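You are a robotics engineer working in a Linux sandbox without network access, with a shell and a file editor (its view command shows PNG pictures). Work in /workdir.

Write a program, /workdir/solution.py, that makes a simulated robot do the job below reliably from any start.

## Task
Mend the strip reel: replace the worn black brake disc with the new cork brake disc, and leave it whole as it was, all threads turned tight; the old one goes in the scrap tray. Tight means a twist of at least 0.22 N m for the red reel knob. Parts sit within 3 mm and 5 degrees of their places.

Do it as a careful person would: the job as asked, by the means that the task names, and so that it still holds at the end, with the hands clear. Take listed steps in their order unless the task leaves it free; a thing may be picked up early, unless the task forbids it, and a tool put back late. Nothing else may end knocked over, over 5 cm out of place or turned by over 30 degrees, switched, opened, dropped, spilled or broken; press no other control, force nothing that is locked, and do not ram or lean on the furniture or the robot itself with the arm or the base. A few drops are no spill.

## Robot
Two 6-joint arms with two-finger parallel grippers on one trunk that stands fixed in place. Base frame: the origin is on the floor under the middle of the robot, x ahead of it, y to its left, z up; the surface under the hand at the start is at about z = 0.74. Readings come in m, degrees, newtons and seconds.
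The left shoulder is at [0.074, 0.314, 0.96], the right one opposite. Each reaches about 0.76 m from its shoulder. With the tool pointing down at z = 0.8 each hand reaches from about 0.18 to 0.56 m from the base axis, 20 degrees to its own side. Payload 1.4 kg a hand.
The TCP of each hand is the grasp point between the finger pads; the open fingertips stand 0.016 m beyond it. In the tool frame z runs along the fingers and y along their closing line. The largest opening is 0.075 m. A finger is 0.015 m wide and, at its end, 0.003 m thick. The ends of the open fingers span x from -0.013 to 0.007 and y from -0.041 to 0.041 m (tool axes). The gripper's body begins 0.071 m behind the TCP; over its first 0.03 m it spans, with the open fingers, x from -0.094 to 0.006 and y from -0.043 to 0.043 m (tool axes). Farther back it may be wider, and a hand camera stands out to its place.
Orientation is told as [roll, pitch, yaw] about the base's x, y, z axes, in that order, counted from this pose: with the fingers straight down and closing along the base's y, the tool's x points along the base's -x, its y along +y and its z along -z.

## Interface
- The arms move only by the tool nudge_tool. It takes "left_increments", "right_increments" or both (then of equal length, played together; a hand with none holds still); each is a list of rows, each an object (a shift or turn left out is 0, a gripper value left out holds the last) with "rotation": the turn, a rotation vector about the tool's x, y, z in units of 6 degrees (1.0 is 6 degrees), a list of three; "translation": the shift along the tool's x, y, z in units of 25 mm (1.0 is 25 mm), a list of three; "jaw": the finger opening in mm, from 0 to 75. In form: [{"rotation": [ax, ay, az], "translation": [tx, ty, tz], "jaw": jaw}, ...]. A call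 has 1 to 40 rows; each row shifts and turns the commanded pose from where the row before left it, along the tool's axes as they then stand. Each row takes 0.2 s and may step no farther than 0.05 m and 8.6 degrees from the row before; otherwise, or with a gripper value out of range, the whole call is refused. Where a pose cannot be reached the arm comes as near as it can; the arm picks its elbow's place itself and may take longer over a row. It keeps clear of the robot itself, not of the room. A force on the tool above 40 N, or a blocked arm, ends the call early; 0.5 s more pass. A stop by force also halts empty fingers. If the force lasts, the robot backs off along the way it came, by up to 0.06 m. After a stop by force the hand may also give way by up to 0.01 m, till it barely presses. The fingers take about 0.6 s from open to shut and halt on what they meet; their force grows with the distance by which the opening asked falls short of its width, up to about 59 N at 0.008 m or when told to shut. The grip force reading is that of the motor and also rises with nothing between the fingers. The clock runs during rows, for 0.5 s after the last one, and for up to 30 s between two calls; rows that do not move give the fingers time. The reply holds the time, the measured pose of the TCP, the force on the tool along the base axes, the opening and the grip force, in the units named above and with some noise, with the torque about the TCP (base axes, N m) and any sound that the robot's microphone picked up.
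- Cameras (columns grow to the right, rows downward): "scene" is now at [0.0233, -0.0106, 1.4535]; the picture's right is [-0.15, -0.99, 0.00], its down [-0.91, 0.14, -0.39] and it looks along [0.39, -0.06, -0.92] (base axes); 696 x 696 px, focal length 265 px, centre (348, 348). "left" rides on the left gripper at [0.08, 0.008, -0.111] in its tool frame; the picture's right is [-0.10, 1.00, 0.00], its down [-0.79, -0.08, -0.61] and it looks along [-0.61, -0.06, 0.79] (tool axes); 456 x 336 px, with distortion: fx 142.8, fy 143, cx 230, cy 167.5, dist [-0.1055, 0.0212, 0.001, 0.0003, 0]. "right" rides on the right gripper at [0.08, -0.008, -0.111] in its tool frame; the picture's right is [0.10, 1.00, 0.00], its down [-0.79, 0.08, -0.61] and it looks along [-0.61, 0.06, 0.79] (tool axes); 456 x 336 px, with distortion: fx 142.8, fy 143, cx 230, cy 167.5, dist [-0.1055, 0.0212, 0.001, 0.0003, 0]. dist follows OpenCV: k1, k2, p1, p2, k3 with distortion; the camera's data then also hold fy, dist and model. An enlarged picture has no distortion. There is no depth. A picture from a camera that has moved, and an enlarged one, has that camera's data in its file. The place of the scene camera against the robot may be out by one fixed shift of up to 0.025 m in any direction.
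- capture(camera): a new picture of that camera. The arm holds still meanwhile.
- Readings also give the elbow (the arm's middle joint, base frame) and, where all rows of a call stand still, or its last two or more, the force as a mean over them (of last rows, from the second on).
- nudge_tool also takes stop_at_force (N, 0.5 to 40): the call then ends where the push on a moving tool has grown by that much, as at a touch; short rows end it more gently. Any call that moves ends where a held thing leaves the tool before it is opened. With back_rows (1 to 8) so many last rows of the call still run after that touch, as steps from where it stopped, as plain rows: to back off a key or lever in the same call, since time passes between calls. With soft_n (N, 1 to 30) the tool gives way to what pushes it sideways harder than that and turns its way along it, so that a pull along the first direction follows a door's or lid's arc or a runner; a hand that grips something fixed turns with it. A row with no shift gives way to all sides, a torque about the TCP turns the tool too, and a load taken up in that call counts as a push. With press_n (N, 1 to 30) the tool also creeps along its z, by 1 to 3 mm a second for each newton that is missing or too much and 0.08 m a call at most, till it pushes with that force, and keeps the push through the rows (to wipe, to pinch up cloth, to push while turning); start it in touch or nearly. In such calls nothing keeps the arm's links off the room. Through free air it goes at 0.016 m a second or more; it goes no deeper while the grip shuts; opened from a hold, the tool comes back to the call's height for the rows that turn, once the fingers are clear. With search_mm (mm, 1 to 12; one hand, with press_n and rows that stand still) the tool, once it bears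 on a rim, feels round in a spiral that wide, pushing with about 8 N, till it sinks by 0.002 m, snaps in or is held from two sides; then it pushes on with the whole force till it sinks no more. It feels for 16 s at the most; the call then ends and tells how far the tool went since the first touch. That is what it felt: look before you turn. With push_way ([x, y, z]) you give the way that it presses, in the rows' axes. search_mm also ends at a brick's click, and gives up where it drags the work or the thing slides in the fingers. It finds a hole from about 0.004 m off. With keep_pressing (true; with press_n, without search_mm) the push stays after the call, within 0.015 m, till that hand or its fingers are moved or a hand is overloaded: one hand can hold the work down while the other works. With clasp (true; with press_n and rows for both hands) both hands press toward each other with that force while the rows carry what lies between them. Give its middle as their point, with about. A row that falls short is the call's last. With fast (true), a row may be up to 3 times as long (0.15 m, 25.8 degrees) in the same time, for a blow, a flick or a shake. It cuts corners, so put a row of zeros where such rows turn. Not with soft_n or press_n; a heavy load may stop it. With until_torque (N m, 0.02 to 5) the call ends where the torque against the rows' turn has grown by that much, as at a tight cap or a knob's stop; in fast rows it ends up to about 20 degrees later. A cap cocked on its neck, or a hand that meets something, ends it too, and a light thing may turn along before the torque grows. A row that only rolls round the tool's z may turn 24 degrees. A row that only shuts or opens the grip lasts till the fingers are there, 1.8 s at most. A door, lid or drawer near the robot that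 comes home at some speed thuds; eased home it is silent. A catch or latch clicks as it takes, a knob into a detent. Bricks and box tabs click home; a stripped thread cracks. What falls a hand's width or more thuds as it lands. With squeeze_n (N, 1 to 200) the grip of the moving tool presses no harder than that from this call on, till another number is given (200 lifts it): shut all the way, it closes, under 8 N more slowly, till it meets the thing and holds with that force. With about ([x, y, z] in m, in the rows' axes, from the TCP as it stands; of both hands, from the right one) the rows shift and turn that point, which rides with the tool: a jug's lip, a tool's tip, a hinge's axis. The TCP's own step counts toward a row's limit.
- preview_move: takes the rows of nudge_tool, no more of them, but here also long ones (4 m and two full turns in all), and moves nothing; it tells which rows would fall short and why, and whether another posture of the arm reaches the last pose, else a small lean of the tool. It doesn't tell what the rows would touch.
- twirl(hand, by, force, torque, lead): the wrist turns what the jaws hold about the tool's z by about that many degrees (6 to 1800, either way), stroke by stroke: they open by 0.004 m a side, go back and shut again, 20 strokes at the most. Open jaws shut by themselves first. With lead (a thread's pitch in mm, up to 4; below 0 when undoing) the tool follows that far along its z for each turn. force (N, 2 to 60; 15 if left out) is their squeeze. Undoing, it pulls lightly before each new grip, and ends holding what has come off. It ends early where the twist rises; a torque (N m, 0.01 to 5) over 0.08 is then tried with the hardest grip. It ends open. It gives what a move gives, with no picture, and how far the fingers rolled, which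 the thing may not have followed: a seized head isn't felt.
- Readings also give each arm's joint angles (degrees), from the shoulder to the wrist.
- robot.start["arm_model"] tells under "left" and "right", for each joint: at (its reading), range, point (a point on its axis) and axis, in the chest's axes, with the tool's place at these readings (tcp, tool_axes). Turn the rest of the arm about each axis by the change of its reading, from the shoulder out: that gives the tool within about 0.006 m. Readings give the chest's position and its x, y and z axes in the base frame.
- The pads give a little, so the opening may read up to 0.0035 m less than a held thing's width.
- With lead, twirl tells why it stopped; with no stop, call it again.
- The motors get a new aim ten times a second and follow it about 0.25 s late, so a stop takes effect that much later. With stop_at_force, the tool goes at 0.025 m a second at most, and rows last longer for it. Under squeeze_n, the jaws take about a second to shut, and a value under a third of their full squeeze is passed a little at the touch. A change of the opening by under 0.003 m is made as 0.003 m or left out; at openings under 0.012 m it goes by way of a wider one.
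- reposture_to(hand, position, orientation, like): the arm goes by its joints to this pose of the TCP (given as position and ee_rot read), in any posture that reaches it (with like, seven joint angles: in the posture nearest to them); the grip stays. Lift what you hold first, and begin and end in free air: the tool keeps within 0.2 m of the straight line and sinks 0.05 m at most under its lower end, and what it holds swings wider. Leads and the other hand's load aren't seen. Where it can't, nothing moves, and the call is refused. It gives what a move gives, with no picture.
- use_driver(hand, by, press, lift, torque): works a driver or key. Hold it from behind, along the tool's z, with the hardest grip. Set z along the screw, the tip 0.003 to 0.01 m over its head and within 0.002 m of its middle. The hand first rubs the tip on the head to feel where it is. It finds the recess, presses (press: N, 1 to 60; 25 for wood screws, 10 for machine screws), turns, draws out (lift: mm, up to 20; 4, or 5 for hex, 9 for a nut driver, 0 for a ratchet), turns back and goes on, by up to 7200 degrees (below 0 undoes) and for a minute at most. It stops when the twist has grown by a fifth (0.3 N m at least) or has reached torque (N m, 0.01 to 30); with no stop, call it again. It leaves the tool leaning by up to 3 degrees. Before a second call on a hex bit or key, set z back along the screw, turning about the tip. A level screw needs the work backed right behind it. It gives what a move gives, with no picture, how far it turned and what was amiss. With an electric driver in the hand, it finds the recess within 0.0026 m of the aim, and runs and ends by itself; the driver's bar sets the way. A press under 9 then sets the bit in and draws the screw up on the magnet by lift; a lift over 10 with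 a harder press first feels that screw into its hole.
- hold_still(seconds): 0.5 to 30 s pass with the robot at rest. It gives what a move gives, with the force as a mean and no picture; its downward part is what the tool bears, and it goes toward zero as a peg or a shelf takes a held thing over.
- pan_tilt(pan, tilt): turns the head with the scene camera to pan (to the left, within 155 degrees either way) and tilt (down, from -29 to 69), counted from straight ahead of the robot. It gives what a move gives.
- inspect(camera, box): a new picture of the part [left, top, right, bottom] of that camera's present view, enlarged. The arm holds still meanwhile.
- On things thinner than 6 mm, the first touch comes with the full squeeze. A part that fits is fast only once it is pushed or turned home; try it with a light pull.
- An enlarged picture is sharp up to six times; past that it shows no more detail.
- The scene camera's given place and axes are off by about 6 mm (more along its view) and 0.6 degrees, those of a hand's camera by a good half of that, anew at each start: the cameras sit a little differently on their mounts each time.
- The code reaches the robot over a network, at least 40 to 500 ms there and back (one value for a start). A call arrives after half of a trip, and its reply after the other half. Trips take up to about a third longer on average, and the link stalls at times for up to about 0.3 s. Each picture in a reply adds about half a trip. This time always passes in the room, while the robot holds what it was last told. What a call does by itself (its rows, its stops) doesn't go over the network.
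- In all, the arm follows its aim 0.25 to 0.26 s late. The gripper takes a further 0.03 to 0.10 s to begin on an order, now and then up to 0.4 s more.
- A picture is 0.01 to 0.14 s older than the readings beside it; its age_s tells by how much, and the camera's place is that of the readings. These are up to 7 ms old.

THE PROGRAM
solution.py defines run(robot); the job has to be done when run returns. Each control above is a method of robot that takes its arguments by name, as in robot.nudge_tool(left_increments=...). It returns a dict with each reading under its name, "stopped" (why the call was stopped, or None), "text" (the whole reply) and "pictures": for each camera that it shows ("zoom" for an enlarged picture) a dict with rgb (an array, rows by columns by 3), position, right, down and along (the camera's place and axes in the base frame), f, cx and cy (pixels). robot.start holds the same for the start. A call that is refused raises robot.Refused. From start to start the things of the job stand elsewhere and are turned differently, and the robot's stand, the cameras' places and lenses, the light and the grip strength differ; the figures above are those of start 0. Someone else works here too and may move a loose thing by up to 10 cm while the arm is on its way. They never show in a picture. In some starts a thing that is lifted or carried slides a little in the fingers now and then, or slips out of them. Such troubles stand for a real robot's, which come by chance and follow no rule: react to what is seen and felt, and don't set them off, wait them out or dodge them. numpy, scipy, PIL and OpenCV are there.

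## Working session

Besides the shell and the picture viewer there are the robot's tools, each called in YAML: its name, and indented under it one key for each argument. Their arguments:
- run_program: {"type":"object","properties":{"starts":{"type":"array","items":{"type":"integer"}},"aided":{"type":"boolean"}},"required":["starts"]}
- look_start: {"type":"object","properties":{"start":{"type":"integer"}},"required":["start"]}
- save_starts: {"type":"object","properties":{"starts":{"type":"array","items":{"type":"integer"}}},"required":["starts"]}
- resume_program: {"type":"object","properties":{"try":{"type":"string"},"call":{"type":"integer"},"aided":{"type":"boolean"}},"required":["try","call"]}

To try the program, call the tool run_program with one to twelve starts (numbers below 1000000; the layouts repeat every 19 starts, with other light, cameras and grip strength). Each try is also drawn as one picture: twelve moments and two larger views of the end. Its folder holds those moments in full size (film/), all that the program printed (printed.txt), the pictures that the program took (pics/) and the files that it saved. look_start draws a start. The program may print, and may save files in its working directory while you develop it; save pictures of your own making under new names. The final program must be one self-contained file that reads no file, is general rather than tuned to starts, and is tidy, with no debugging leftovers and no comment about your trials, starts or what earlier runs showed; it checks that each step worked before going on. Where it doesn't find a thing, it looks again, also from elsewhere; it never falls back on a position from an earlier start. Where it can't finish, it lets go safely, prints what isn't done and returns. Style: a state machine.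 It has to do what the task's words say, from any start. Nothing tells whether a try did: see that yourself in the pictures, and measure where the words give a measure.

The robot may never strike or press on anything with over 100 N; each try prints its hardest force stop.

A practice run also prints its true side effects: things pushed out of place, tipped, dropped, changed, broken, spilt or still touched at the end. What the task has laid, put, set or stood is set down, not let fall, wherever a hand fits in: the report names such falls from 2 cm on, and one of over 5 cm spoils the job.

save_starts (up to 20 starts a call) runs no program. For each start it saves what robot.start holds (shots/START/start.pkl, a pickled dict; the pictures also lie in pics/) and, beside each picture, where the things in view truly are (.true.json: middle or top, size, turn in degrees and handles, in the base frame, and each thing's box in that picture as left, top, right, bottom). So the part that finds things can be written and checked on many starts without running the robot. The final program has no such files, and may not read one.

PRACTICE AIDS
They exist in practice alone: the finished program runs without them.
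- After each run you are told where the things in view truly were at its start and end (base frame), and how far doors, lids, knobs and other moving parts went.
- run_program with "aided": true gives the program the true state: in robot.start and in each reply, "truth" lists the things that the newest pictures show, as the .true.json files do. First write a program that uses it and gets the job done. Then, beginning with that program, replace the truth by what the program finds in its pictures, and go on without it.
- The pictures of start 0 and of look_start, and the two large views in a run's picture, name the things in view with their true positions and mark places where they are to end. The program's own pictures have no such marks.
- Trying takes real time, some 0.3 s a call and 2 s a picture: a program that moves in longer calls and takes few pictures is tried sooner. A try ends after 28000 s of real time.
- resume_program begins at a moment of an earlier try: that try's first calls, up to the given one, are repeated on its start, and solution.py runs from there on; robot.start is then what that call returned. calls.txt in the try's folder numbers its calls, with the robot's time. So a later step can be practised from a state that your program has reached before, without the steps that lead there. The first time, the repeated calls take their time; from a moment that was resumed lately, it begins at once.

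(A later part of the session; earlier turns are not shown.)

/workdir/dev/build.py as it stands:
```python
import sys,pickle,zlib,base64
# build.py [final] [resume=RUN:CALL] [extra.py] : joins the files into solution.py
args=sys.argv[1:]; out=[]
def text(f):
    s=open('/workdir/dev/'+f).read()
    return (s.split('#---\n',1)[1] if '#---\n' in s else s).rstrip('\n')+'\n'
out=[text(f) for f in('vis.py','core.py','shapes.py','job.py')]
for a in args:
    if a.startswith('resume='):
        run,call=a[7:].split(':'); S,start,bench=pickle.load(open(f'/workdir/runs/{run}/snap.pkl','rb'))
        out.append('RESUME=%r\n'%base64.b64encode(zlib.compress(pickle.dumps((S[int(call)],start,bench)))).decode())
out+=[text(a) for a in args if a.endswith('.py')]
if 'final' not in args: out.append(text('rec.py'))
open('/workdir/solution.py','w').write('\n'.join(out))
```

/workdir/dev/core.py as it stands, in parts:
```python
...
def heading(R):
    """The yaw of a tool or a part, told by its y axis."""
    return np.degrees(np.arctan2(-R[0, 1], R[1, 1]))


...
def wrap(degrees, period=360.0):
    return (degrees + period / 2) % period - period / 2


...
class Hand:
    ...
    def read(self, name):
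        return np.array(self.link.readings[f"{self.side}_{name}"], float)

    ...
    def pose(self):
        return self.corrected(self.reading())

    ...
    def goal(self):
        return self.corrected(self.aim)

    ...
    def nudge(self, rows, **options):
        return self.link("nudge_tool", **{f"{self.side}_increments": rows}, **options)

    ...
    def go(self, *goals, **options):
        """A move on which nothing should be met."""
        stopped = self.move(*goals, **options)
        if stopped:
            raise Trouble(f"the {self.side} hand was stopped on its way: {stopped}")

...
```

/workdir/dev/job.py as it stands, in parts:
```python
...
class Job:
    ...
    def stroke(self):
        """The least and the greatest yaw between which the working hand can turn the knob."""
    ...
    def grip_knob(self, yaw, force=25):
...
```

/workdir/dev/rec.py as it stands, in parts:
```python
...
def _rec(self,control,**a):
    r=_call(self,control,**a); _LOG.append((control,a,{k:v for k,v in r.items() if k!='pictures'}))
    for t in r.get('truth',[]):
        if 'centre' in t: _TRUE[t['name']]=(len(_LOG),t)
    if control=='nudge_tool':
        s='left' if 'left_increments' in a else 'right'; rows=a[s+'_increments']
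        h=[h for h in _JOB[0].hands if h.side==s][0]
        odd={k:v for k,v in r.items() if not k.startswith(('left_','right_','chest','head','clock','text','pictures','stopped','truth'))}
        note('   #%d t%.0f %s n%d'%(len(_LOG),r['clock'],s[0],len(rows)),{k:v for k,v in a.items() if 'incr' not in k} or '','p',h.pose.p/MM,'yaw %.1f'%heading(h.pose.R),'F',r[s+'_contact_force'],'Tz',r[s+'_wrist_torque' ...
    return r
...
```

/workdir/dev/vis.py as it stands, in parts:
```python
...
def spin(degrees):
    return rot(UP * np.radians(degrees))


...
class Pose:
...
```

run_program:
  starts: [18,0,5,16]
  aided: true

```text
start 18: the program ran to its end; ended at 1042 s after 456 calls; force stops 0; side effects: none; picture: runs/011_start18/film.png
truly, at the start (base frame, m): new cork brake disc middle [0.378, -0.027, 0.745], turned 42.0 degrees; brass coil reel middle [0.427, 0.23, 0.799], turned -90.0 degrees; black star keeper middle [0.427, 0.23, 0.806], turned -90.0 degrees; yellow brake spring middle [0.427, 0.23, 0.828], turned -90.0 degrees; red reel knob middle [0.427, 0.23, 0.848], turned -90.0 degrees; scrap tray top [0.341, 0.108, 0.744], turned 163.0 degrees; yellow plug middle [0.335, -0.442, 0.747], turned 1.0 degrees; white plug middle [0.251, -0.442, 0.747], turned 1.0 degrees; scrap tray middle [0.341, 0.108, 0.752], turned 163.0 degrees
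truly, at the end (base frame, m): new cork brake disc middle [0.428, 0.23, 0.781], turned 147.0 degrees; brass coil reel middle [0.427, 0.231, 0.799], turned -89.0 degrees; black star keeper middle [0.427, 0.231, 0.806], turned -91.0 degrees; yellow brake spring middle [0.427, 0.231, 0.828], turned -88.0 degrees; red reel knob middle [0.427, 0.23, 0.848], turned -10.0 degrees; worn black brake disc middle [0.342, 0.11, 0.749], turned -108.0 degrees; scrap tray top [0.341, 0.108, 0.744], turned 163.0 degrees; white plug middle [0.251, -0.442, 0.747], turned 1.0 degrees; yellow plug middle [0.335, -0.442, 0.747], turned 1.0 degrees
Done.
calls 456 t 1042 cpu 20

start 0: the program ran to its end; ended at 985 s after 537 calls; force stops 0; side effects: none; picture: runs/011_start0/film.png
truly, at the start (base frame, m): new cork brake disc middle [0.405, 0.059, 0.745], turned -156.0 degrees; brass coil reel middle [0.477, 0.18, 0.799], turned -90.0 degrees; black star keeper middle [0.477, 0.18, 0.806], turned -90.0 degrees; yellow brake spring middle [0.477, 0.18, 0.828], turned -90.0 degrees; red reel knob middle [0.477, 0.18, 0.848], turned -90.0 degrees; scrap tray top [0.375, -0.121, 0.744], turned -171.0 degrees; scrap tray middle [0.375, -0.121, 0.752], turned -171.0 degrees
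truly, at the end (base frame, m): new cork brake disc middle [0.476, 0.18, 0.781], turned -137.0 degrees; brass coil reel middle [0.477, 0.18, 0.799], turned -84.0 degrees; black star keeper middle [0.478, 0.18, 0.806], turned -91.0 degrees; yellow brake spring middle [0.477, 0.18, 0.828], turned -84.0 degrees; red reel knob middle [0.477, 0.18, 0.848], turned 94.0 degrees; worn black brake disc middle [0.376, -0.121, 0.749], turned -156.0 degrees; scrap tray top [0.375, -0.121, 0.744], turned -171.0 degrees; white plug middle [0.301, -0.492, 0.747], turned 1.0 degrees; yellow plug middle [0.385, -0.492, 0.747], turned 1.0 degrees
pick_up: the worn black brake disc is not where it was
Done.
calls 537 t 985 cpu 29

start 5: the program ran to its end; ended at 879 s after 464 calls; force stops 0; side effects: none; picture: runs/011_start5/film.png
truly, at the start (base frame, m): new cork brake disc middle [0.252, -0.082, 0.745], turned -161.0 degrees; brass coil reel middle [0.429, -0.104, 0.799], turned -135.0 degrees; black star keeper middle [0.429, -0.104, 0.806], turned -135.0 degrees; red reel knob middle [0.429, -0.104, 0.848], turned -135.0 degrees; scrap tray top [0.302, -0.276, 0.744], turned -48.0 degrees; scrap tray middle [0.302, -0.276, 0.752], turned -48.0 degrees; strip reel leaflet middle [0.653, -0.322, 0.873], turned -132.0 degrees
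truly, at the end (base frame, m): new cork brake disc middle [0.428, -0.104, 0.781], turned 178.0 degrees; brass coil reel middle [0.429, -0.104, 0.799], turned -130.0 degrees; black star keeper middle [0.429, -0.104, 0.806], turned -136.0 degrees; yellow brake spring middle [0.43, -0.105, 0.828], turned -28.0 degrees; red reel knob middle [0.429, -0.104, 0.848], turned -50.0 degrees; worn black brake disc middle [0.3, -0.277, 0.749], turned -151.0 degrees; scrap tray top [0.302, -0.276, 0.744], turned -48.0 degrees; scrap tray middle [0.302, -0.276, 0.752], turned -48.0 degrees; yellow plug middle [-0.111, -0.514, 0.747], turned -44.0 degrees
Done.
calls 464 t 879 cpu 21

start 16: the program ran to its end; ended at 981 s after 519 calls; force stops 0; side effects: none; picture: runs/011_start16/film.png
truly, at the start (base frame, m): new cork brake disc middle [0.319, 0.135, 0.745], turned -147.0 degrees; brass coil reel middle [0.477, 0.18, 0.799], turned -90.0 degrees; black star keeper middle [0.477, 0.18, 0.806], turned -90.0 degrees; red reel knob middle [0.477, 0.18, 0.848], turned -90.0 degrees; scrap tray top [0.498, -0.01, 0.744], turned 33.0 degrees; scrap tray middle [0.498, -0.01, 0.752], turned 33.0 degrees
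truly, at the end (base frame, m): new cork brake disc middle [0.476, 0.18, 0.781], turned -130.0 degrees; brass coil reel middle [0.477, 0.18, 0.799], turned -83.0 degrees; black star keeper middle [0.478, 0.18, 0.806], turned -91.0 degrees; yellow brake spring middle [0.477, 0.181, 0.828], turned -82.0 degrees; red reel knob middle [0.477, 0.18, 0.848], turned 96.0 degrees; worn black brake disc middle [0.502, -0.009, 0.749], turned 141.0 degrees; scrap tray top [0.498, -0.01, 0.744], turned 34.0 degrees; white plug middle [0.301, -0.492, 0.747], turned 1.0 degrees; yellow plug middle [0.385, -0.492, 0.747], turned 1.0 degrees
Done.
calls 519 t 981 cpu 22
```

```bash
cd /workdir
grep -n '==\|!!' runs/011_start18/trace.txt | cut -c1-60 | paste - - - ; sed -n '/== start_thread/,$p' runs/011_start18/trace.txt | cut -c1-230 | awk 'NR<28 || NR>60'
```

```text
1:== survey  call 0 t0	6:== line_up  call 5 t10	22:== unscrew knob call 20 t41
147:== park knob call 144 t359	156:== take_off spring call 152 t376	166:== park spring call 161 t392
175:== take_off keeper call 169 t408	188:== park keeper call 181 t431	197:== take_off reel call 189 t446
210:== park reel call 201 t469	219:== take_off disc call 209 t484	234:== scrap disc call 223 t509
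243:== pick_up disc call 234 t529	262:== put_on disc call 252 t559	275:== pick_up reel call 264 t585
293:== put_on reel call 281 t613	306:== pick_up keeper call 293 t634	323:== put_on keeper call 309 t662
336:== pick_up spring call 321 t684	355:== put_on spring call 339 t714	367:== pick_up knob call 350 t733
386:== start_thread knob call 368 t762	400:== screw_down  call 381 t795	464:== tighten  call 444 t1013
476:== check  call 455 t1036		
== start_thread knob call 368 t762
   #369 t769 l n27  p [428.3 238.  888.7] yaw 80.4 F [-0.5, 0.3, 0.4] Tz -0.01 w 36.7 26.0  {"left joints allow a turn about the tool's z of": [210.0, -30.0]}
   fit v68 knob [428.5 238.5 866.1] d [ 0.  -0.  -0.1] tilt [-0.1 -0.3] yaw 150 true [426. 228. 869.] -21.0 0
   spindle v69 [ 0.7  0.1 47.3]
   #372 t772 l n2  p [428.4 238.9 877.8] yaw 80.5 F [0.1, -0.4, -0.2] Tz -0.02 w 36.7 26.3  {"left joints allow a turn about the tool's z of": [210.0, -30.0]}
   #373 t773 l n2  p [428.9 238.9 876.6] yaw 80.5 F [-0.8, 0.4, -0.4] Tz -0.01 w 36.7 25.7  {"left joints allow a turn about the tool's z of": [210.0, -30.0]}
   #374 t776 l n11 {'stop_at_force': 4} p [428.9 239.2 864.1] yaw 80.6 F [-0.3, -0.4, 2.8] Tz 0.01 w 36.7 25.6  {"left joints allow a turn about the tool's z of": [210.0, -30.0]}
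   #375 t777 l n2  p [428.8 239.3 863.8] yaw 80.6 F [1.1, 0.8, 7.8] Tz -0.02 w 36.7 26.4  {"left joints allow a turn about the tool's z of": [210.0, -30.0]}
   #376 t788 l n34 {'until_torque': 0.15} p [428.8 239.2 863. ] yaw -98.4 F [-0.7, -0.7, 2.8] Tz 0.04 w 36.6 31.3  {"left joints allow a turn about the tool's z of": [30.0, -200.0]}
   #377 t790 l n1  p [428.8 239.2 863.3] yaw -98.4 F [-2.3, 0.7, 0.4] Tz 0.02 w 36.6 31.0  {"left joints allow a turn about the tool's z of": [30.0, -200.0]}
   #378 t791 l n2  p [428.7 238.7 864.1] yaw -98.4 F [-3.0, 0.6, -7.7] Tz 0.06 w 36.6 31.3  {"left joints allow a turn about the tool's z of": [30.0, -200.0]}
   #379 t792 l n1  p [428.9 238.7 863.4] yaw -98.4 F [-2.7, -0.1, 0.6] Tz 0.01 w 36.6 31.5  {"left joints allow a turn about the tool's z of": [30.0, -200.0]}
   #380 t794 l n2  p [429.  238.8 863. ] yaw -98.6 F [1.2, 0.2, 0.0] Tz 0.01 w 55.6 0.1  {"left joints allow a turn about the tool's z of": [30.0, -200.0]}
   #381 t795 l n4  p [429.8 238.6 887.3] yaw -98.7 F [0.4, -1.3, 0.5] Tz -0.01 w 55.6 0.1  {"left joints allow a turn about the tool's z of": [30.0, -200.0]}
== screw_down  call 381 t795
   #382 t800 l n16  p [428.6 239.4 888.1] yaw -10.0 F [0.7, 0.5, -0.1] Tz -0.03 w 55.6 0.1  {"left joints allow a turn about the tool's z of": [120.0, -120.0]}
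   #383 t801 l n2  p [428.  238.9 879.5] yaw -9.3 F [-1.1, -0.2, -0.1] Tz 0.03 w 55.6 0.1  {"left joints allow a turn about the tool's z of": [120.0, -110.0]}
   #384 t802 l n2  p [428.3 238.5 876.4] yaw -9.4 F [1.6, 0.8, -0.8] Tz 0.0 w 55.6 0.0  {"left joints allow a turn about the tool's z of": [120.0, -110.0]}
   #385 t804 l n2  p [429.3 238.4 877.4] yaw -9.3 F [-1.1, -1.1, 0.4] Tz -0.02 w 55.6 0.1  {"left joints allow a turn about the tool's z of": [120.0, -110.0]}
   #386 t805 l n2  p [428.7 239.2 879.1] yaw -9.2 F [-0.4, 0.3, 0.3] Tz 0.02 w 55.6 0.1  {"left joints allow a turn about the tool's z of": [120.0, -120.0]}
   #387 t807 l n5 {'stop_at_force': 6} p [427.5 239.  861.2] yaw -9.3 F [-0.4, -0.3, 0.3] Tz -0.03 w 55.6 0.0  {"left joints allow a turn about the tool's z of": [120.0, -120.0]}
   #388 t808 l n2  p [428.4 239.2 858.9] yaw -9.2 F [0.2, 0.2, 0.6] Tz 0.0 w 55.6 0.1  {"left joints allow a turn about the tool's z of": [120.0, -120.0]}
   #389 t810 l n2  p [428.4 239.2 858.9] yaw -9.2 F [0.0, -0.2, 0.6] Tz 0.0 w 55.6 0.0  {"left joints allow a turn about the tool's z of": [120.0, -120.0]}
   #390 t814 l n14  p [428.7 239.1 858.5] yaw 80.4 F [-1.8, -0.2, 0.2] Tz 0.03 w 55.6 0.0  {"left joints allow a turn about the tool's z of": [210.0, -30.0]}
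   #391 t815 l n2  p [428.6 238.6 858.8] yaw 80.3 F [0.6, 0.6, -0.6] Tz 0.01 w 55.6 0.0  {"left joints allow a turn about the tool's z of": [210.0, -30.0]}
   #392 t818 l n2 {'squeeze_n': 25} p [428.9 238.4 859.9] yaw 80.3 F [-0.7, 0.5, 0.3] Tz 0.01 w 36.7 26.4  {"left joints allow a turn about the tool's z of": [210.0, -30.0]}
   #393 t825 l n25 {'until_torque': 0.1} p [428.4 238.6 859. ] yaw -99.2 F [0.1, -0.4, 2.6] Tz 0.04 w 36.7 26.1  {"left joints allow a turn about the tool's z of": [30.0, -210.0]}
   #427 t945 l n2  p [428.1 238.3 856.4] yaw 80.7 F [0.0, 0.1, 0.4] Tz 0.03 w 55.8 0.2  {"left joints allow a turn about the tool's z of": [210.0, -30.0]}
   #428 t947 l n2 {'squeeze_n': 25} p [428.5 238.5 856.5] yaw 80.6 F [-0.9, -0.8, -0.5] Tz 0.03 w 36.7 25.5  {"left joints allow a turn about the tool's z of": [210.0, -30.0]}
   #429 t954 l n25 {'until_torque': 0.1} p [428.8 238.7 855.8] yaw -98.8 F [3.1, -1.8, 1.0] Tz 0.07 w 36.7 25.4  {"left joints allow a turn about the tool's z of": [30.0, -210.0]}
   #430 t955 l n2  p [429.2 239.9 855.7] yaw -99.2 F [-0.2, -0.9, 0.8] Tz 0.05 w 55.8 0.2  {"left joints allow a turn about the tool's z of": [30.0, -210.0]}
   #431 t962 l n26  p [428.6 238.5 856.8] yaw 80.3 F [-2.2, 0.3, 0.4] Tz 0.01 w 55.8 0.0  {"left joints allow a turn about the tool's z of": [210.0, -30.0]}
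   #432 t964 l n2 {'squeeze_n': 25} p [428.7 238.8 856.6] yaw 80.5 F [1.4, -0.2, 0.8] Tz 0.04 w 36.9 25.5  {"left joints allow a turn about the tool's z of": [210.0, -30.0]}
   #433 t974 l n25 {'until_torque': 0.1} p [428.6 238.6 855.7] yaw -98.9 F [1.5, 0.5, -0.3] Tz 0.04 w 36.7 25.4  {"left joints allow a turn about the tool's z of": [30.0, -210.0]}
   #434 t976 l n2  p [428.3 239.3 855.4] yaw -99.1 F [0.6, -0.3, -0.3] Tz 0.01 w 55.8 0.1  {"left joints allow a turn about the tool's z of": [30.0, -210.0]}
   #435 t982 l n26  p [428.1 238.  857. ] yaw 79.9 F [1.6, 0.2, -0.5] Tz 0.01 w 55.8 0.2  {"left joints allow a turn about the tool's z of": [210.0, -30.0]}
   #436 t983 l n2  p [428.5 238.8 856.7] yaw 80.4 F [0.8, -0.6, 0.9] Tz -0.02 w 55.8 0.1  {"left joints allow a turn about the tool's z of": [210.0, -30.0]}
   #437 t985 l n2 {'squeeze_n': 25} p [429.  239.3 856.6] yaw 80.6 F [-0.1, -0.4, -0.7] Tz 0.01 w 36.7 25.9  {"left joints allow a turn about the tool's z of": [210.0, -30.0]}
   #438 t993 l n25 {'until_torque': 0.1} p [428.6 238.3 855.5] yaw -99.0 F [-0.2, -0.4, 1.6] Tz 0.04 w 36.7 25.3  {"left joints allow a turn about the tool's z of": [30.0, -210.0]}
   #439 t994 l n2  p [428.5 238.6 855.6] yaw -99.1 F [0.1, 0.5, 0.8] Tz -0.01 w 55.8 0.1  {"left joints allow a turn about the tool's z of": [30.0, -210.0]}
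   #440 t1001 l n26  p [428.2 239.3 856.2] yaw 80.0 F [1.3, 1.0, -0.1] Tz 0.01 w 55.8 0.0  {"left joints allow a turn about the tool's z of": [210.0, -30.0]}
   #441 t1002 l n2  p [428.8 239.3 856.9] yaw 80.3 F [-0.7, -0.5, 0.0] Tz -0.01 w 55.8 0.2  {"left joints allow a turn about the tool's z of": [210.0, -30.0]}
   #442 t1004 l n2  p [428.4 238.9 856.6] yaw 80.6 F [-0.2, -0.4, -0.3] Tz -0.03 w 55.8 0.1  {"left joints allow a turn about the tool's z of": [210.0, -30.0]}
   #443 t1006 l n2 {'squeeze_n': 25} p [428.9 239.  856.9] yaw 81.0 F [-0.5, -0.4, 0.5] Tz 0.05 w 36.7 25.8  {"left joints allow a turn about the tool's z of": [210.0, -30.0]}
   #444 t1013 l n25 {'until_torque': 0.1} p [428.8 238.5 855.6] yaw -81.7 F [-2.8, 0.8, -0.3] Tz -0.12 w 36.7 25.2 stopped in row 23 (left hand): the torque grew by the amount asked; the commanded pose is now the measured one {"le
== tighten  call 444 t1013
   #445 t1014 l n2  p [429.1 238.  855.9] yaw -81.1 F [-1.4, 1.0, -0.2] Tz -0.01 w 55.8 0.1  {"left joints allow a turn about the tool's z of": [50.0, -190.0]}
   #446 t1020 l n23  p [428.4 238.4 856.9] yaw 80.4 F [-0.3, 1.3, -0.9] Tz -0.04 w 55.8 0.0  {"left joints allow a turn about the tool's z of": [210.0, -30.0]}
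   #447 t1022 l n2 {'squeeze_n': 45} p [428.6 238.6 856.6] yaw 80.7 F [2.5, 0.7, -1.3] Tz -0.06 w 36.6 41.0  {"left joints allow a turn about the tool's z of": [210.0, -30.0]}
   #448 t1024 l n4  p [428.5 238.1 856.5] yaw 80.4 F [-1.7, -0.9, 0.5] Tz 0.16 w 36.6 41.0  {"left joints allow a turn about the tool's z of": [210.0, -30.0]}
   #449 t1026 l n4  p [428.7 238.1 856.4] yaw 78.3 F [-1.8, -0.5, 0.1] Tz 0.16 w 36.6 41.2  {"left joints allow a turn about the tool's z of": [210.0, -30.0]}
   #450 t1027 l n4  p [428.9 238.1 856.7] yaw 76.2 F [2.0, -0.6, 1.4] Tz 0.12 w 36.6 41.1  {"left joints allow a turn about the tool's z of": [210.0, -30.0]}
   #451 t1029 l n4  p [429.  238.9 856.4] yaw 74.8 F [-2.3, -0.8, 0.7] Tz 0.31 w 36.6 40.7  {"left joints allow a turn about the tool's z of": [200.0, -30.0]}
   #452 t1031 l n4  p [428.8 238.6 856.3] yaw 72.8 F [-1.8, -1.6, 0.5] Tz 0.31 w 36.6 40.7  {"left joints allow a turn about the tool's z of": [200.0, -40.0]}
   #453 t1032 l n4  p [429.  238.1 856.5] yaw 71.0 F [-2.4, -0.3, -0.3] Tz 0.3 w 36.6 40.5  {"left joints allow a turn about the tool's z of": [200.0, -40.0]}
   #454 t1034 l n4  p [429.1 238.6 856.2] yaw 69.3 F [-1.1, -0.7, 0.2] Tz 0.49 w 36.6 40.3  {"left joints allow a turn about the tool's z of": [200.0, -40.0]}
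   #455 t1036 l n2  p [428.5 238.8 856.2] yaw 67.2 F [-0.5, 1.3, -0.1] Tz -0.04 w 75.0 0.0  {"left joints allow a turn about the tool's z of": [200.0, -40.0]}
== check  call 455 t1036
   #456 t1042 l n24  p [222.5 503.3 980.8] yaw 29.8 F [0.9, 0.7, -0.4] Tz 0.05 w 75.0 0.0  {"left joints allow a turn about the tool's z of": [110.0, -140.0]}
```

View /workdir/runs/011_start18/film.png

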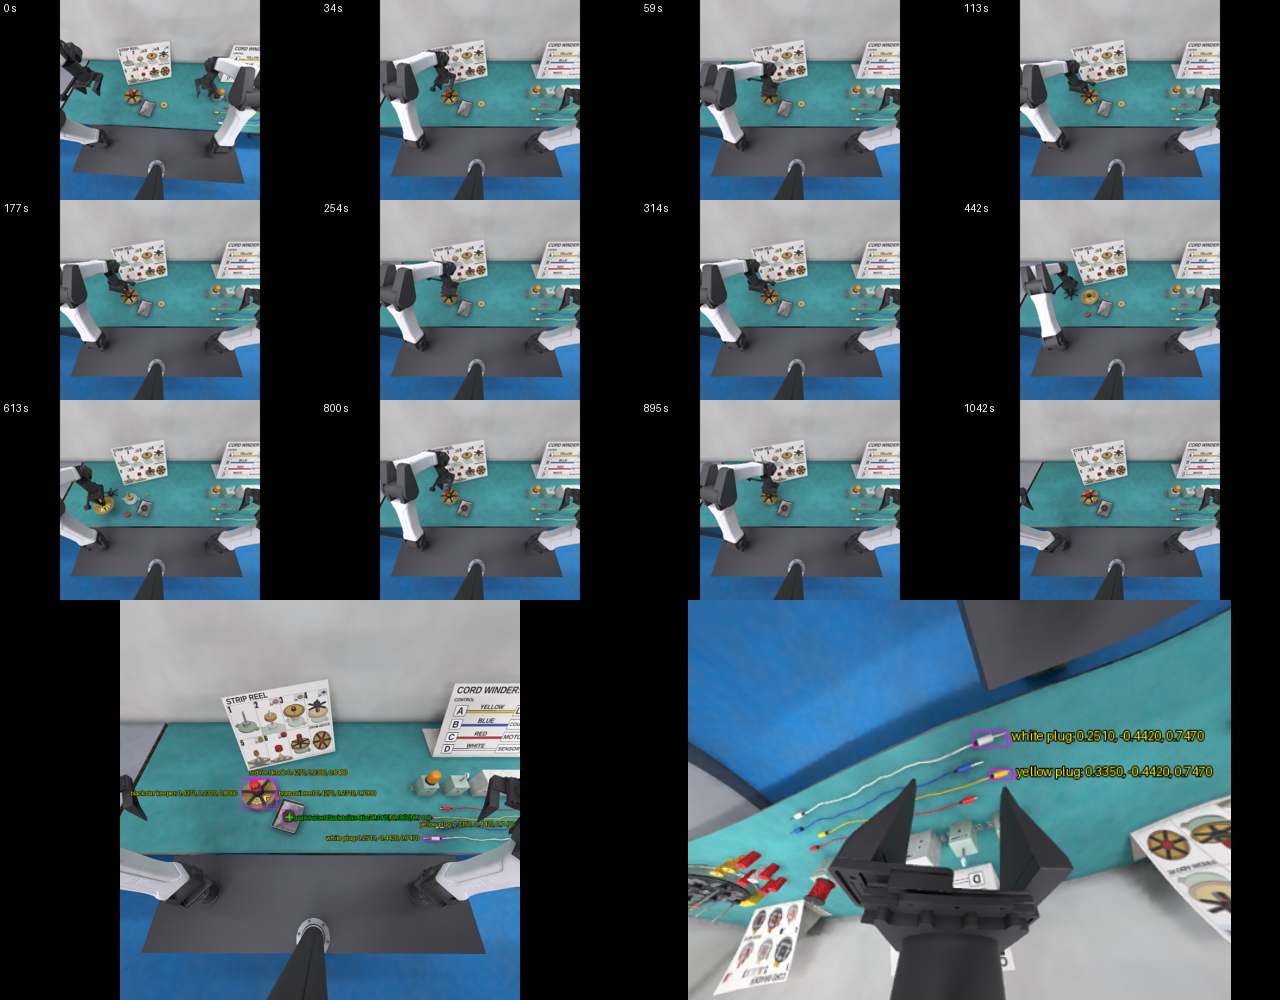

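```bash
cd /workdir; tail -16 runs/011_start18/calls.txt | cut -c1-150; for s in 0 5 16; do sed -n '/== tighten/,$p' runs/011_start$s/trace.txt | cut -c1-130; done
sed -i "s/'clock','text','pictures','stopped','truth'))}/'clock','text','pictures','stopped','truth','left joints','right joints'))}/" dev/rec.py
cat > dev/x1.py <<'EOF'
#---
def experiment(job):
    h=job.worker; low,high=job.stroke(); job.grip_knob(high,45)
    base=h.goal; j0=h.read('joint angles')[6]
    for a in list(np.arange(0,60,2.0)):
        h.go(Pose(base.p,spin(-a)@base.R),rest=0); T0=h.read('wrist_torque')[2]
        r=h.nudge([{}]*5); T=h.read('wrist_torque'); lag=wrap(heading(h.pose.R)-heading(h.goal.R))
        r2=job.link('capture',camera=h.side); t=[t for t in r2['truth'] if 'knob' in t['name']][0]
        print(a,'T0',T0,'T',T[2],r2[h.side+'_wrist_torque'][2],'F',h.read('contact_force'),'lag %.2f'%lag,'knob',t['yaw'],[k for k in r if 'sound' in k or 'heard' in k])
EOF
python3 dev/build.py resume=011_start18:444 x1.py
```

```text
441 1002.1 s nudge_tool
442 1003.5 s nudge_tool
443 1005.9 s nudge_tool
444 1012.7 s nudge_tool
445 1014.5 s nudge_tool
446 1020.1 s nudge_tool
447 1022.0 s nudge_tool
448 1023.8 s nudge_tool
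449 1025.5 s nudge_tool
450 1027.2 s nudge_tool
451 1028.9 s nudge_tool
452 1030.7 s nudge_tool
453 1032.5 s nudge_tool
454 1034.3 s nudge_tool
455 1035.9 s nudge_tool
456 1041.7 s nudge_tool
== tighten  call 521 t955
   #522 t956 l n2  p [482.4 178.6 857.2] yaw -89.5 F [-1.3, 0.4, -0.1] Tz -0.01 w 55.8 0.1  {"left joints allow a turn about the t
   #523 t962 l n23  p [480.  178.5 855.2] yaw 74.3 F [1.3, -0.2, 0.5] Tz 0.03 w 55.8 0.0  {"left joints allow a turn about the too
   #524 t962 l n2  p [483.  178.  857.9] yaw 74.2 F [-1.1, 0.3, 0.6] Tz 0.05 w 55.8 0.0  {"left joints allow a turn about the tool
   #525 t964 l n2  p [480.6 178.5 855.3] yaw 73.8 F [2.0, -0.6, 0.4] Tz -0.02 w 55.8 0.1  {"left joints allow a turn about the too
   #526 t964 l n2  p [481.3 178.5 856.4] yaw 73.8 F [0.8, 0.4, 0.2] Tz 0.01 w 55.8 0.1  {"left joints allow a turn about the tool'
   #527 t966 l n2 {'squeeze_n': 45} p [481.7 178.6 857.7] yaw 73.7 F [-2.1, -0.2, 0.5] Tz 0.05 w 36.6 40.8  {"left joints allow a 
   #528 t968 l n4  p [481.7 178.5 857.5] yaw 72.7 F [-4.2, 0.5, -0.2] Tz 0.21 w 36.6 40.7  {"left joints allow a turn about the to
   #529 t969 l n4  p [481.6 178.3 857.5] yaw 71.0 F [-4.2, -0.4, 1.0] Tz 0.2 w 36.6 40.3  {"left joints allow a turn about the too
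   #530 t970 l n4  p [481.6 178.  857.8] yaw 69.1 F [-2.4, 0.5, 0.2] Tz 0.17 w 36.6 41.0  {"left joints allow a turn about the too
   #531 t972 l n4  p [481.3 177.6 857.6] yaw 67.4 F [-2.0, 0.8, -0.5] Tz 0.29 w 36.6 40.9  {"left joints allow a turn about the to
   #532 t973 l n4  p [481.3 178.1 857.6] yaw 65.9 F [-0.2, -0.7, -1.1] Tz 0.3 w 36.6 41.1  {"left joints allow a turn about the to
   #533 t974 l n4  p [481.2 177.7 857.7] yaw 64.4 F [0.3, -1.2, -0.8] Tz 0.33 w 36.6 40.5  {"left joints allow a turn about the to
   #534 t976 l n4  p [481.4 177.9 857.5] yaw 62.6 F [-0.8, -1.4, 0.3] Tz 0.36 w 36.6 40.7  {"left joints allow a turn about the to
   #535 t977 l n4  p [481.1 177.1 857.7] yaw 61.0 F [-0.5, -0.8, 0.0] Tz 0.41 w 36.6 40.3  {"left joints allow a turn about the to
   #536 t979 l n2  p [479.6 178.  858.1] yaw 57.9 F [-0.7, 0.5, -0.1] Tz 0.03 w 74.4 0.1  {"left joints allow a turn about the too
== check  call 536 t979
   #537 t985 l n28  p [223.3 500.2 978.5] yaw 30.1 F [1.0, 0.6, 0.4] Tz 0.01 w 74.4 0.0  {"left joints allow a turn about the tool
== tighten  call 446 t848
   #447 t850 r n2  p [ 428.2 -100.2  857.8] yaw 38.4 F [-1.1, -1.2, -0.7] Tz -0.02 w 56.0 0.1  {"right joints allow a turn about t
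   #448 t853 r n14  p [ 427.7 -100.9  855. ] yaw 119.1 F [0.9, 0.0, -0.8] Tz 0.01 w 56.0 0.0  {"right joints allow a turn about th
   #449 t854 r n2  p [427.9 -98.2 856.4] yaw 118.7 F [-1.8, -0.8, -1.0] Tz 0.04 w 56.0 0.1  {"right joints allow a turn about the 
   #450 t855 r n2  p [428.7 -99.4 856.9] yaw 118.6 F [-0.1, 0.0, 0.6] Tz -0.01 w 56.0 0.1  {"right joints allow a turn about the t
   #451 t856 r n2  p [429.3 -99.7 857.5] yaw 118.5 F [-0.9, -0.6, 0.5] Tz -0.03 w 56.0 0.1  {"right joints allow a turn about the 
   #452 t857 r n2  p [428.2 -99.4 856.4] yaw 118.6 F [-0.1, -0.8, 0.1] Tz 0.01 w 56.0 0.1  {"right joints allow a turn about the t
   #453 t858 r n2 {'squeeze_n': 45} p [428.7 -98.1 854.9] yaw 118.6 F [-3.8, -3.1, -0.5] Tz 0.07 w 36.7 41.2  {"right joints allow
   #454 t860 r n4  p [429.5 -98.9 855.3] yaw 117.1 F [0.2, -0.3, 0.4] Tz 0.11 w 36.7 41.7  {"right joints allow a turn about the t
   #455 t861 r n4  p [429.2 -98.9 855.2] yaw 115.7 F [-2.1, -1.9, 0.6] Tz 0.12 w 36.7 41.5  {"right joints allow a turn about the 
   #456 t863 r n4  p [429.2 -98.8 855.2] yaw 113.6 F [-0.9, -2.5, 0.4] Tz 0.18 w 36.7 42.2  {"right joints allow a turn about the 
   #457 t864 r n4  p [429.1 -98.6 855.3] yaw 111.7 F [2.3, 1.3, -0.3] Tz 0.05 w 36.7 41.6  {"right joints allow a turn about the t
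   #458 t865 r n4  p [429.4 -99.4 854.9] yaw 109.8 F [-2.6, -2.8, 0.6] Tz 0.26 w 36.7 41.8  {"right joints allow a turn about the 
   #459 t867 r n4  p [428.8 -98.3 855.4] yaw 108.3 F [2.6, 1.7, 0.5] Tz 0.15 w 36.7 41.7  {"right joints allow a turn about the to
   #460 t868 r n4  p [429.5 -99.3 855.3] yaw 106.3 F [2.3, 0.0, 0.5] Tz 0.16 w 36.7 41.9  {"right joints allow a turn about the to
   #461 t870 r n4  p [429.6 -99.6 855.2] yaw 105.1 F [1.6, 0.3, -1.2] Tz 0.3 w 36.7 41.5  {"right joints allow a turn about the to
   #462 t871 r n4  p [429.6 -99.7 855. ] yaw 103.2 F [-2.0, -3.0, -0.8] Tz 0.42 w 36.7 41.8  {"right joints allow a turn about the
   #463 t872 r n2  p [427.9 -99.6 856.8] yaw 101.2 F [-0.9, -1.0, -0.3] Tz 0.01 w 74.7 0.0  {"right joints allow a turn about the 
== check  call 463 t872
   #464 t879 r n30  p [ 215.4 -498.2  979. ] yaw -30.5 F [-0.4, 0.8, -0.6] Tz 0.01 w 74.7 0.0  {"right joints allow a turn about t
== tighten  call 505 t952
   #506 t953 l n2  p [476.4 186.4 856. ] yaw -85.2 F [-0.2, 0.1, -0.3] Tz -0.01 w 55.6 0.0  {"left joints allow a turn about the t
   #507 t958 l n23  p [473.4 186.8 855.2] yaw 74.7 F [1.6, 0.4, 0.8] Tz -0.01 w 55.6 0.0  {"left joints allow a turn about the too
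   #508 t959 l n2  p [475.5 186.5 856.5] yaw 74.9 F [1.2, -0.5, 1.0] Tz 0.0 w 55.6 0.1  {"left joints allow a turn about the tool'
   #509 t961 l n2 {'squeeze_n': 45} p [476.2 185.8 857.8] yaw 74.9 F [-0.5, 0.3, 1.6] Tz 0.04 w 36.5 50.1  {"left joints allow a t
   #510 t962 l n4  p [476.3 185.9 857.9] yaw 73.6 F [1.5, -1.1, 1.5] Tz 0.03 w 36.5 50.3  {"left joints allow a turn about the too
   #511 t964 l n4  p [476.1 185.7 857.9] yaw 72.1 F [2.3, -0.9, 1.0] Tz 0.07 w 36.5 50.0  {"left joints allow a turn about the too
   #512 t965 l n4  p [476.4 186.5 857.3] yaw 71.1 F [0.1, -0.9, 1.3] Tz 0.2 w 36.5 50.2  {"left joints allow a turn about the tool
   #513 t967 l n4  p [476.3 186.2 857.5] yaw 68.8 F [-1.0, -0.5, 0.5] Tz 0.16 w 36.5 49.3  {"left joints allow a turn about the to
   #514 t968 l n4  p [476.2 186.4 857.6] yaw 67.0 F [-0.7, -1.8, 0.7] Tz 0.21 w 36.5 50.1  {"left joints allow a turn about the to
   #515 t970 l n4  p [476.4 186.6 857.6] yaw 64.8 F [-3.2, -0.3, -1.3] Tz 0.26 w 36.5 50.1  {"left joints allow a turn about the t
   #516 t971 l n4  p [475.6 185.4 857.9] yaw 62.7 F [1.7, 0.6, 2.6] Tz 0.19 w 36.5 50.1  {"left joints allow a turn about the tool
   #517 t973 l n4  p [475.4 185.3 857.7] yaw 62.1 F [1.7, -1.7, 1.8] Tz 0.41 w 36.5 49.8  {"left joints allow a turn about the too
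   #518 t974 l n2  p [475.9 186.2 858.2] yaw 59.5 F [-0.2, 0.6, -0.3] Tz 0.0 w 74.5 0.1  {"left joints allow a turn about the tool
== check  call 518 t974
   #519 t981 l n28  p [222.9 504.6 980.4] yaw 29.5 F [1.7, -0.1, 0.7] Tz 0.01 w 74.5 0.1  {"left joints allow a turn about the too
```

resume_program:
  try: "011_start18"
  call: 444
  aided: true

```text
start 18: the program crashed; ended at 1029 s after 8 calls; force stops 0; side effects: reel knob is still touched; picture: runs/012_start18/film.png
truly, at the start (base frame, m): new cork brake disc middle [0.378, -0.027, 0.745], turned 42.0 degrees; brass coil reel middle [0.427, 0.23, 0.799], turned -90.0 degrees; black star keeper middle [0.427, 0.23, 0.806], turned -90.0 degrees; yellow brake spring middle [0.427, 0.23, 0.828], turned -90.0 degrees; red reel knob middle [0.427, 0.23, 0.848], turned -90.0 degrees; scrap tray top [0.341, 0.108, 0.744], turned 163.0 degrees; yellow plug middle [0.335, -0.442, 0.747], turned 1.0 degrees; white plug middle [0.251, -0.442, 0.747], turned 1.0 degrees; scrap tray middle [0.341, 0.108, 0.752], turned 163.0 degrees
truly, at the end (base frame, m): brass coil reel middle [0.427, 0.231, 0.799], turned -89.0 degrees; black star keeper middle [0.427, 0.231, 0.806], turned -91.0 degrees; red reel knob middle [0.427, 0.23, 0.848], turned -2.0 degrees; worn black brake disc middle [0.342, 0.11, 0.749], turned -108.0 degrees; scrap tray top [0.341, 0.108, 0.744], turned 163.0 degrees; scrap tray middle [0.341, 0.108, 0.752], turned 163.0 degrees; white plug middle [0.251, -0.442, 0.747], turned 1.0 degrees; yellow plug middle [0.335, -0.442, 0.747], turned 1.0 degrees; strip reel leaflet middle [0.72, 0.138, 0.873], turned -74.0 degrees
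calls 8 t 1028 cpu 1
Traceback (most recent call last):
  File "solution.py", line 1504, in run
    try: job.run()
         ~~~~~~~^^
  File "solution.py", line 1503, in <lambda>
    if 'experiment' in globals(): job.run=lambda: experiment(job)
                                                  ~~~~~~~~~~^^^^^
  File "solution.py", line 1414, in experiment
    print(a,'T0',T0,'T',T[2],r2[h.side+'_wrist_torque'][2],'F',h.read('contact_force'),'lag %.2f'%lag,'knob',t['yaw'],[k for k in r if 'sound' in k or 'heard' in k])
                             ~~^^^^^^^^^^^^^^^^^^^^^^^^
KeyError: 'left_wrist_torque'
```

```bash
cd /workdir; cat > dev/x1.py <<'EOF'
#---
def experiment(job):
    h=job.worker; low,high=job.stroke(); job.grip_knob(high,45)
    base=h.goal
    for a in list(np.arange(0,30,2.0))+list(np.arange(30,110,4.0)):
        h.go(Pose(base.p,spin(-a)@base.R),rest=0); T0=h.read('wrist_torque')[2]
        r=h.nudge([{}]*5); T=h.read('wrist_torque'); lag=wrap(heading(h.pose.R)-heading(h.goal.R)); F=h.read('contact_force')
        r3=job.link('hold_still',seconds=1)
        r2=job.link('capture',camera=h.side); t=[t for t in r2['truth'] if 'knob' in t['name']][0]
        print(a,T0,T[2],r3[h.side+'_wrist_torque'][2],'F',F[:2],'lag %.2f'%lag,t['yaw'],[l for l in r['text'].split('\n') if 'sound' in l or 'hear' in l or 'crack' in l] or '')
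EOF
python3 dev/build.py resume=011_start18:444 x1.py
```

```text
(no output)
```

resume_program:
  try: "011_start18"
  call: 444
  aided: true

```text
start 18: the program ran to its end; ended at 1228 s after 147 calls; force stops 0; side effects: reel knob is still touched; picture: runs/013_start18/film.png
truly, at the start (base frame, m): new cork brake disc middle [0.378, -0.027, 0.745], turned 42.0 degrees; brass coil reel middle [0.427, 0.23, 0.799], turned -90.0 degrees; black star keeper middle [0.427, 0.23, 0.806], turned -90.0 degrees; yellow brake spring middle [0.427, 0.23, 0.828], turned -90.0 degrees; red reel knob middle [0.427, 0.23, 0.848], turned -90.0 degrees; scrap tray top [0.341, 0.108, 0.744], turned 163.0 degrees; yellow plug middle [0.335, -0.442, 0.747], turned 1.0 degrees; white plug middle [0.251, -0.442, 0.747], turned 1.0 degrees; scrap tray middle [0.341, 0.108, 0.752], turned 163.0 degrees
truly, at the end (base frame, m): brass coil reel middle [0.427, 0.231, 0.799], turned -90.0 degrees; black star keeper middle [0.427, 0.231, 0.806], turned -92.0 degrees; yellow brake spring middle [0.427, 0.231, 0.828], turned -90.0 degrees; red reel knob middle [0.427, 0.23, 0.848], turned -48.0 degrees; worn black brake disc middle [0.342, 0.11, 0.749], turned -108.0 degrees; scrap tray top [0.341, 0.108, 0.744], turned 163.0 degrees; scrap tray middle [0.341, 0.108, 0.752], turned 163.0 degrees; white plug middle [0.251, -0.442, 0.747], turned 1.0 degrees; yellow plug middle [0.335, -0.442, 0.747], turned 1.0 degrees; strip reel leaflet middle [0.72, 0.138, 0.873], turned -74.0 degrees
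0.0 -0.03 -0.05 -0.03 F [-0.5 -0.7] lag 0.07 -2.0 
2.0 0.08 0.06 0.06 F [ 0.3 -1. ] lag 1.37 -2.0 
4.0 0.17 0.17 0.16 F [-1.5  0.3] lag 1.45 -4.0 
6.0 0.19 0.21 0.18 F [-2.3 -1.7] lag 1.66 -5.0 
8.0 0.24 0.12 0.1 F [ 0.4 -0.1] lag 1.84 -6.0 
10.0 0.24 0.22 0.16 F [ 1.2 -0.5] lag 1.83 -8.0 
12.0 0.27 0.22 0.2 F [0.7 0.4] lag 2.54 -9.0 
14.0 0.37 0.29 0.26 F [ 1.5 -0.8] lag 2.82 -10.0 
16.0 0.39 0.28 0.27 F [ 0.7 -0.7] lag 2.73 -11.0 
18.0 0.42 0.28 0.27 F [2. 0.] lag 2.92 -12.0 
20.0 0.42 0.35 0.35 F [ 1.7 -0.1] lag 3.03 -14.0 
22.0 0.53 0.43 0.43 F [-0.1  0.5] lag 2.92 -16.0 
24.0 0.57 0.43 0.38 F [ 0.1 -1.3] lag 3.32 -17.0 
26.0 0.52 0.55 0.51 F [-1.5  0.3] lag 3.52 -18.0 
28.0 0.52 0.52 0.51 F [1. 0.] lag 3.42 -20.0 
30.0 0.54 0.43 0.44 F [ 2.9 -0.9] lag 3.91 -20.0 
34.0 0.68 0.64 0.56 F [-0.5 -0.6] lag 4.51 -23.0 
38.0 0.97 0.74 0.65 F [0.  0.8] lag 4.40 -27.0 
42.0 0.89 0.74 0.66 F [0.3 0.4] lag 5.52 -30.0 
46.0 0.99 0.82 0.74 F [ 1.4 -0.7] lag 6.02 -33.0 
50.0 1.15 0.92 0.83 F [-0.1  1. ] lag 6.03 -36.0 
54.0 1.22 0.99 0.87 F [ 0.2 -0.6] lag 6.74 -39.0 
58.0 0.92 0.82 0.73 F [ 0.9 -1.2] lag 5.85 -41.0 
62.0 0.88 0.75 0.66 F [-0.8  0.4] lag 5.17 -42.0 
66.0 0.51 0.44 0.4 F [-0.6 -1.1] lag 3.38 -42.0 
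70.0 0.61 0.58 0.5 F [-0.4  0.2] lag 4.10 -42.0 
74.0 0.79 0.66 0.65 F [-0.1 -1. ] lag 4.61 -43.0 
78.0 0.62 0.56 0.49 F [-0.6  0.3] lag 3.93 -44.0 
82.0 0.57 0.41 0.35 F [-0.3 -0.7] lag 3.05 -44.0 
86.0 0.38 0.33 0.34 F [-0.1 -1.6] lag 3.06 -44.0 
90.0 0.31 0.26 0.18 F [ 0.7 -0.8] lag 2.18 -44.0 
94.0 0.44 0.43 0.45 F [-1.4  0.7] lag 3.09 -44.0 
98.0 0.75 0.58 0.54 F [-1.4  0.4] lag 3.70 -45.0 
102.0 0.93 0.76 0.76 F [2.2 1.7] lag 5.11 -46.0 
106.0 1.05 0.95 0.8 F [-0.9  0.8] lag 5.82 -47.0 
calls 147 t 1227 cpu 2
```

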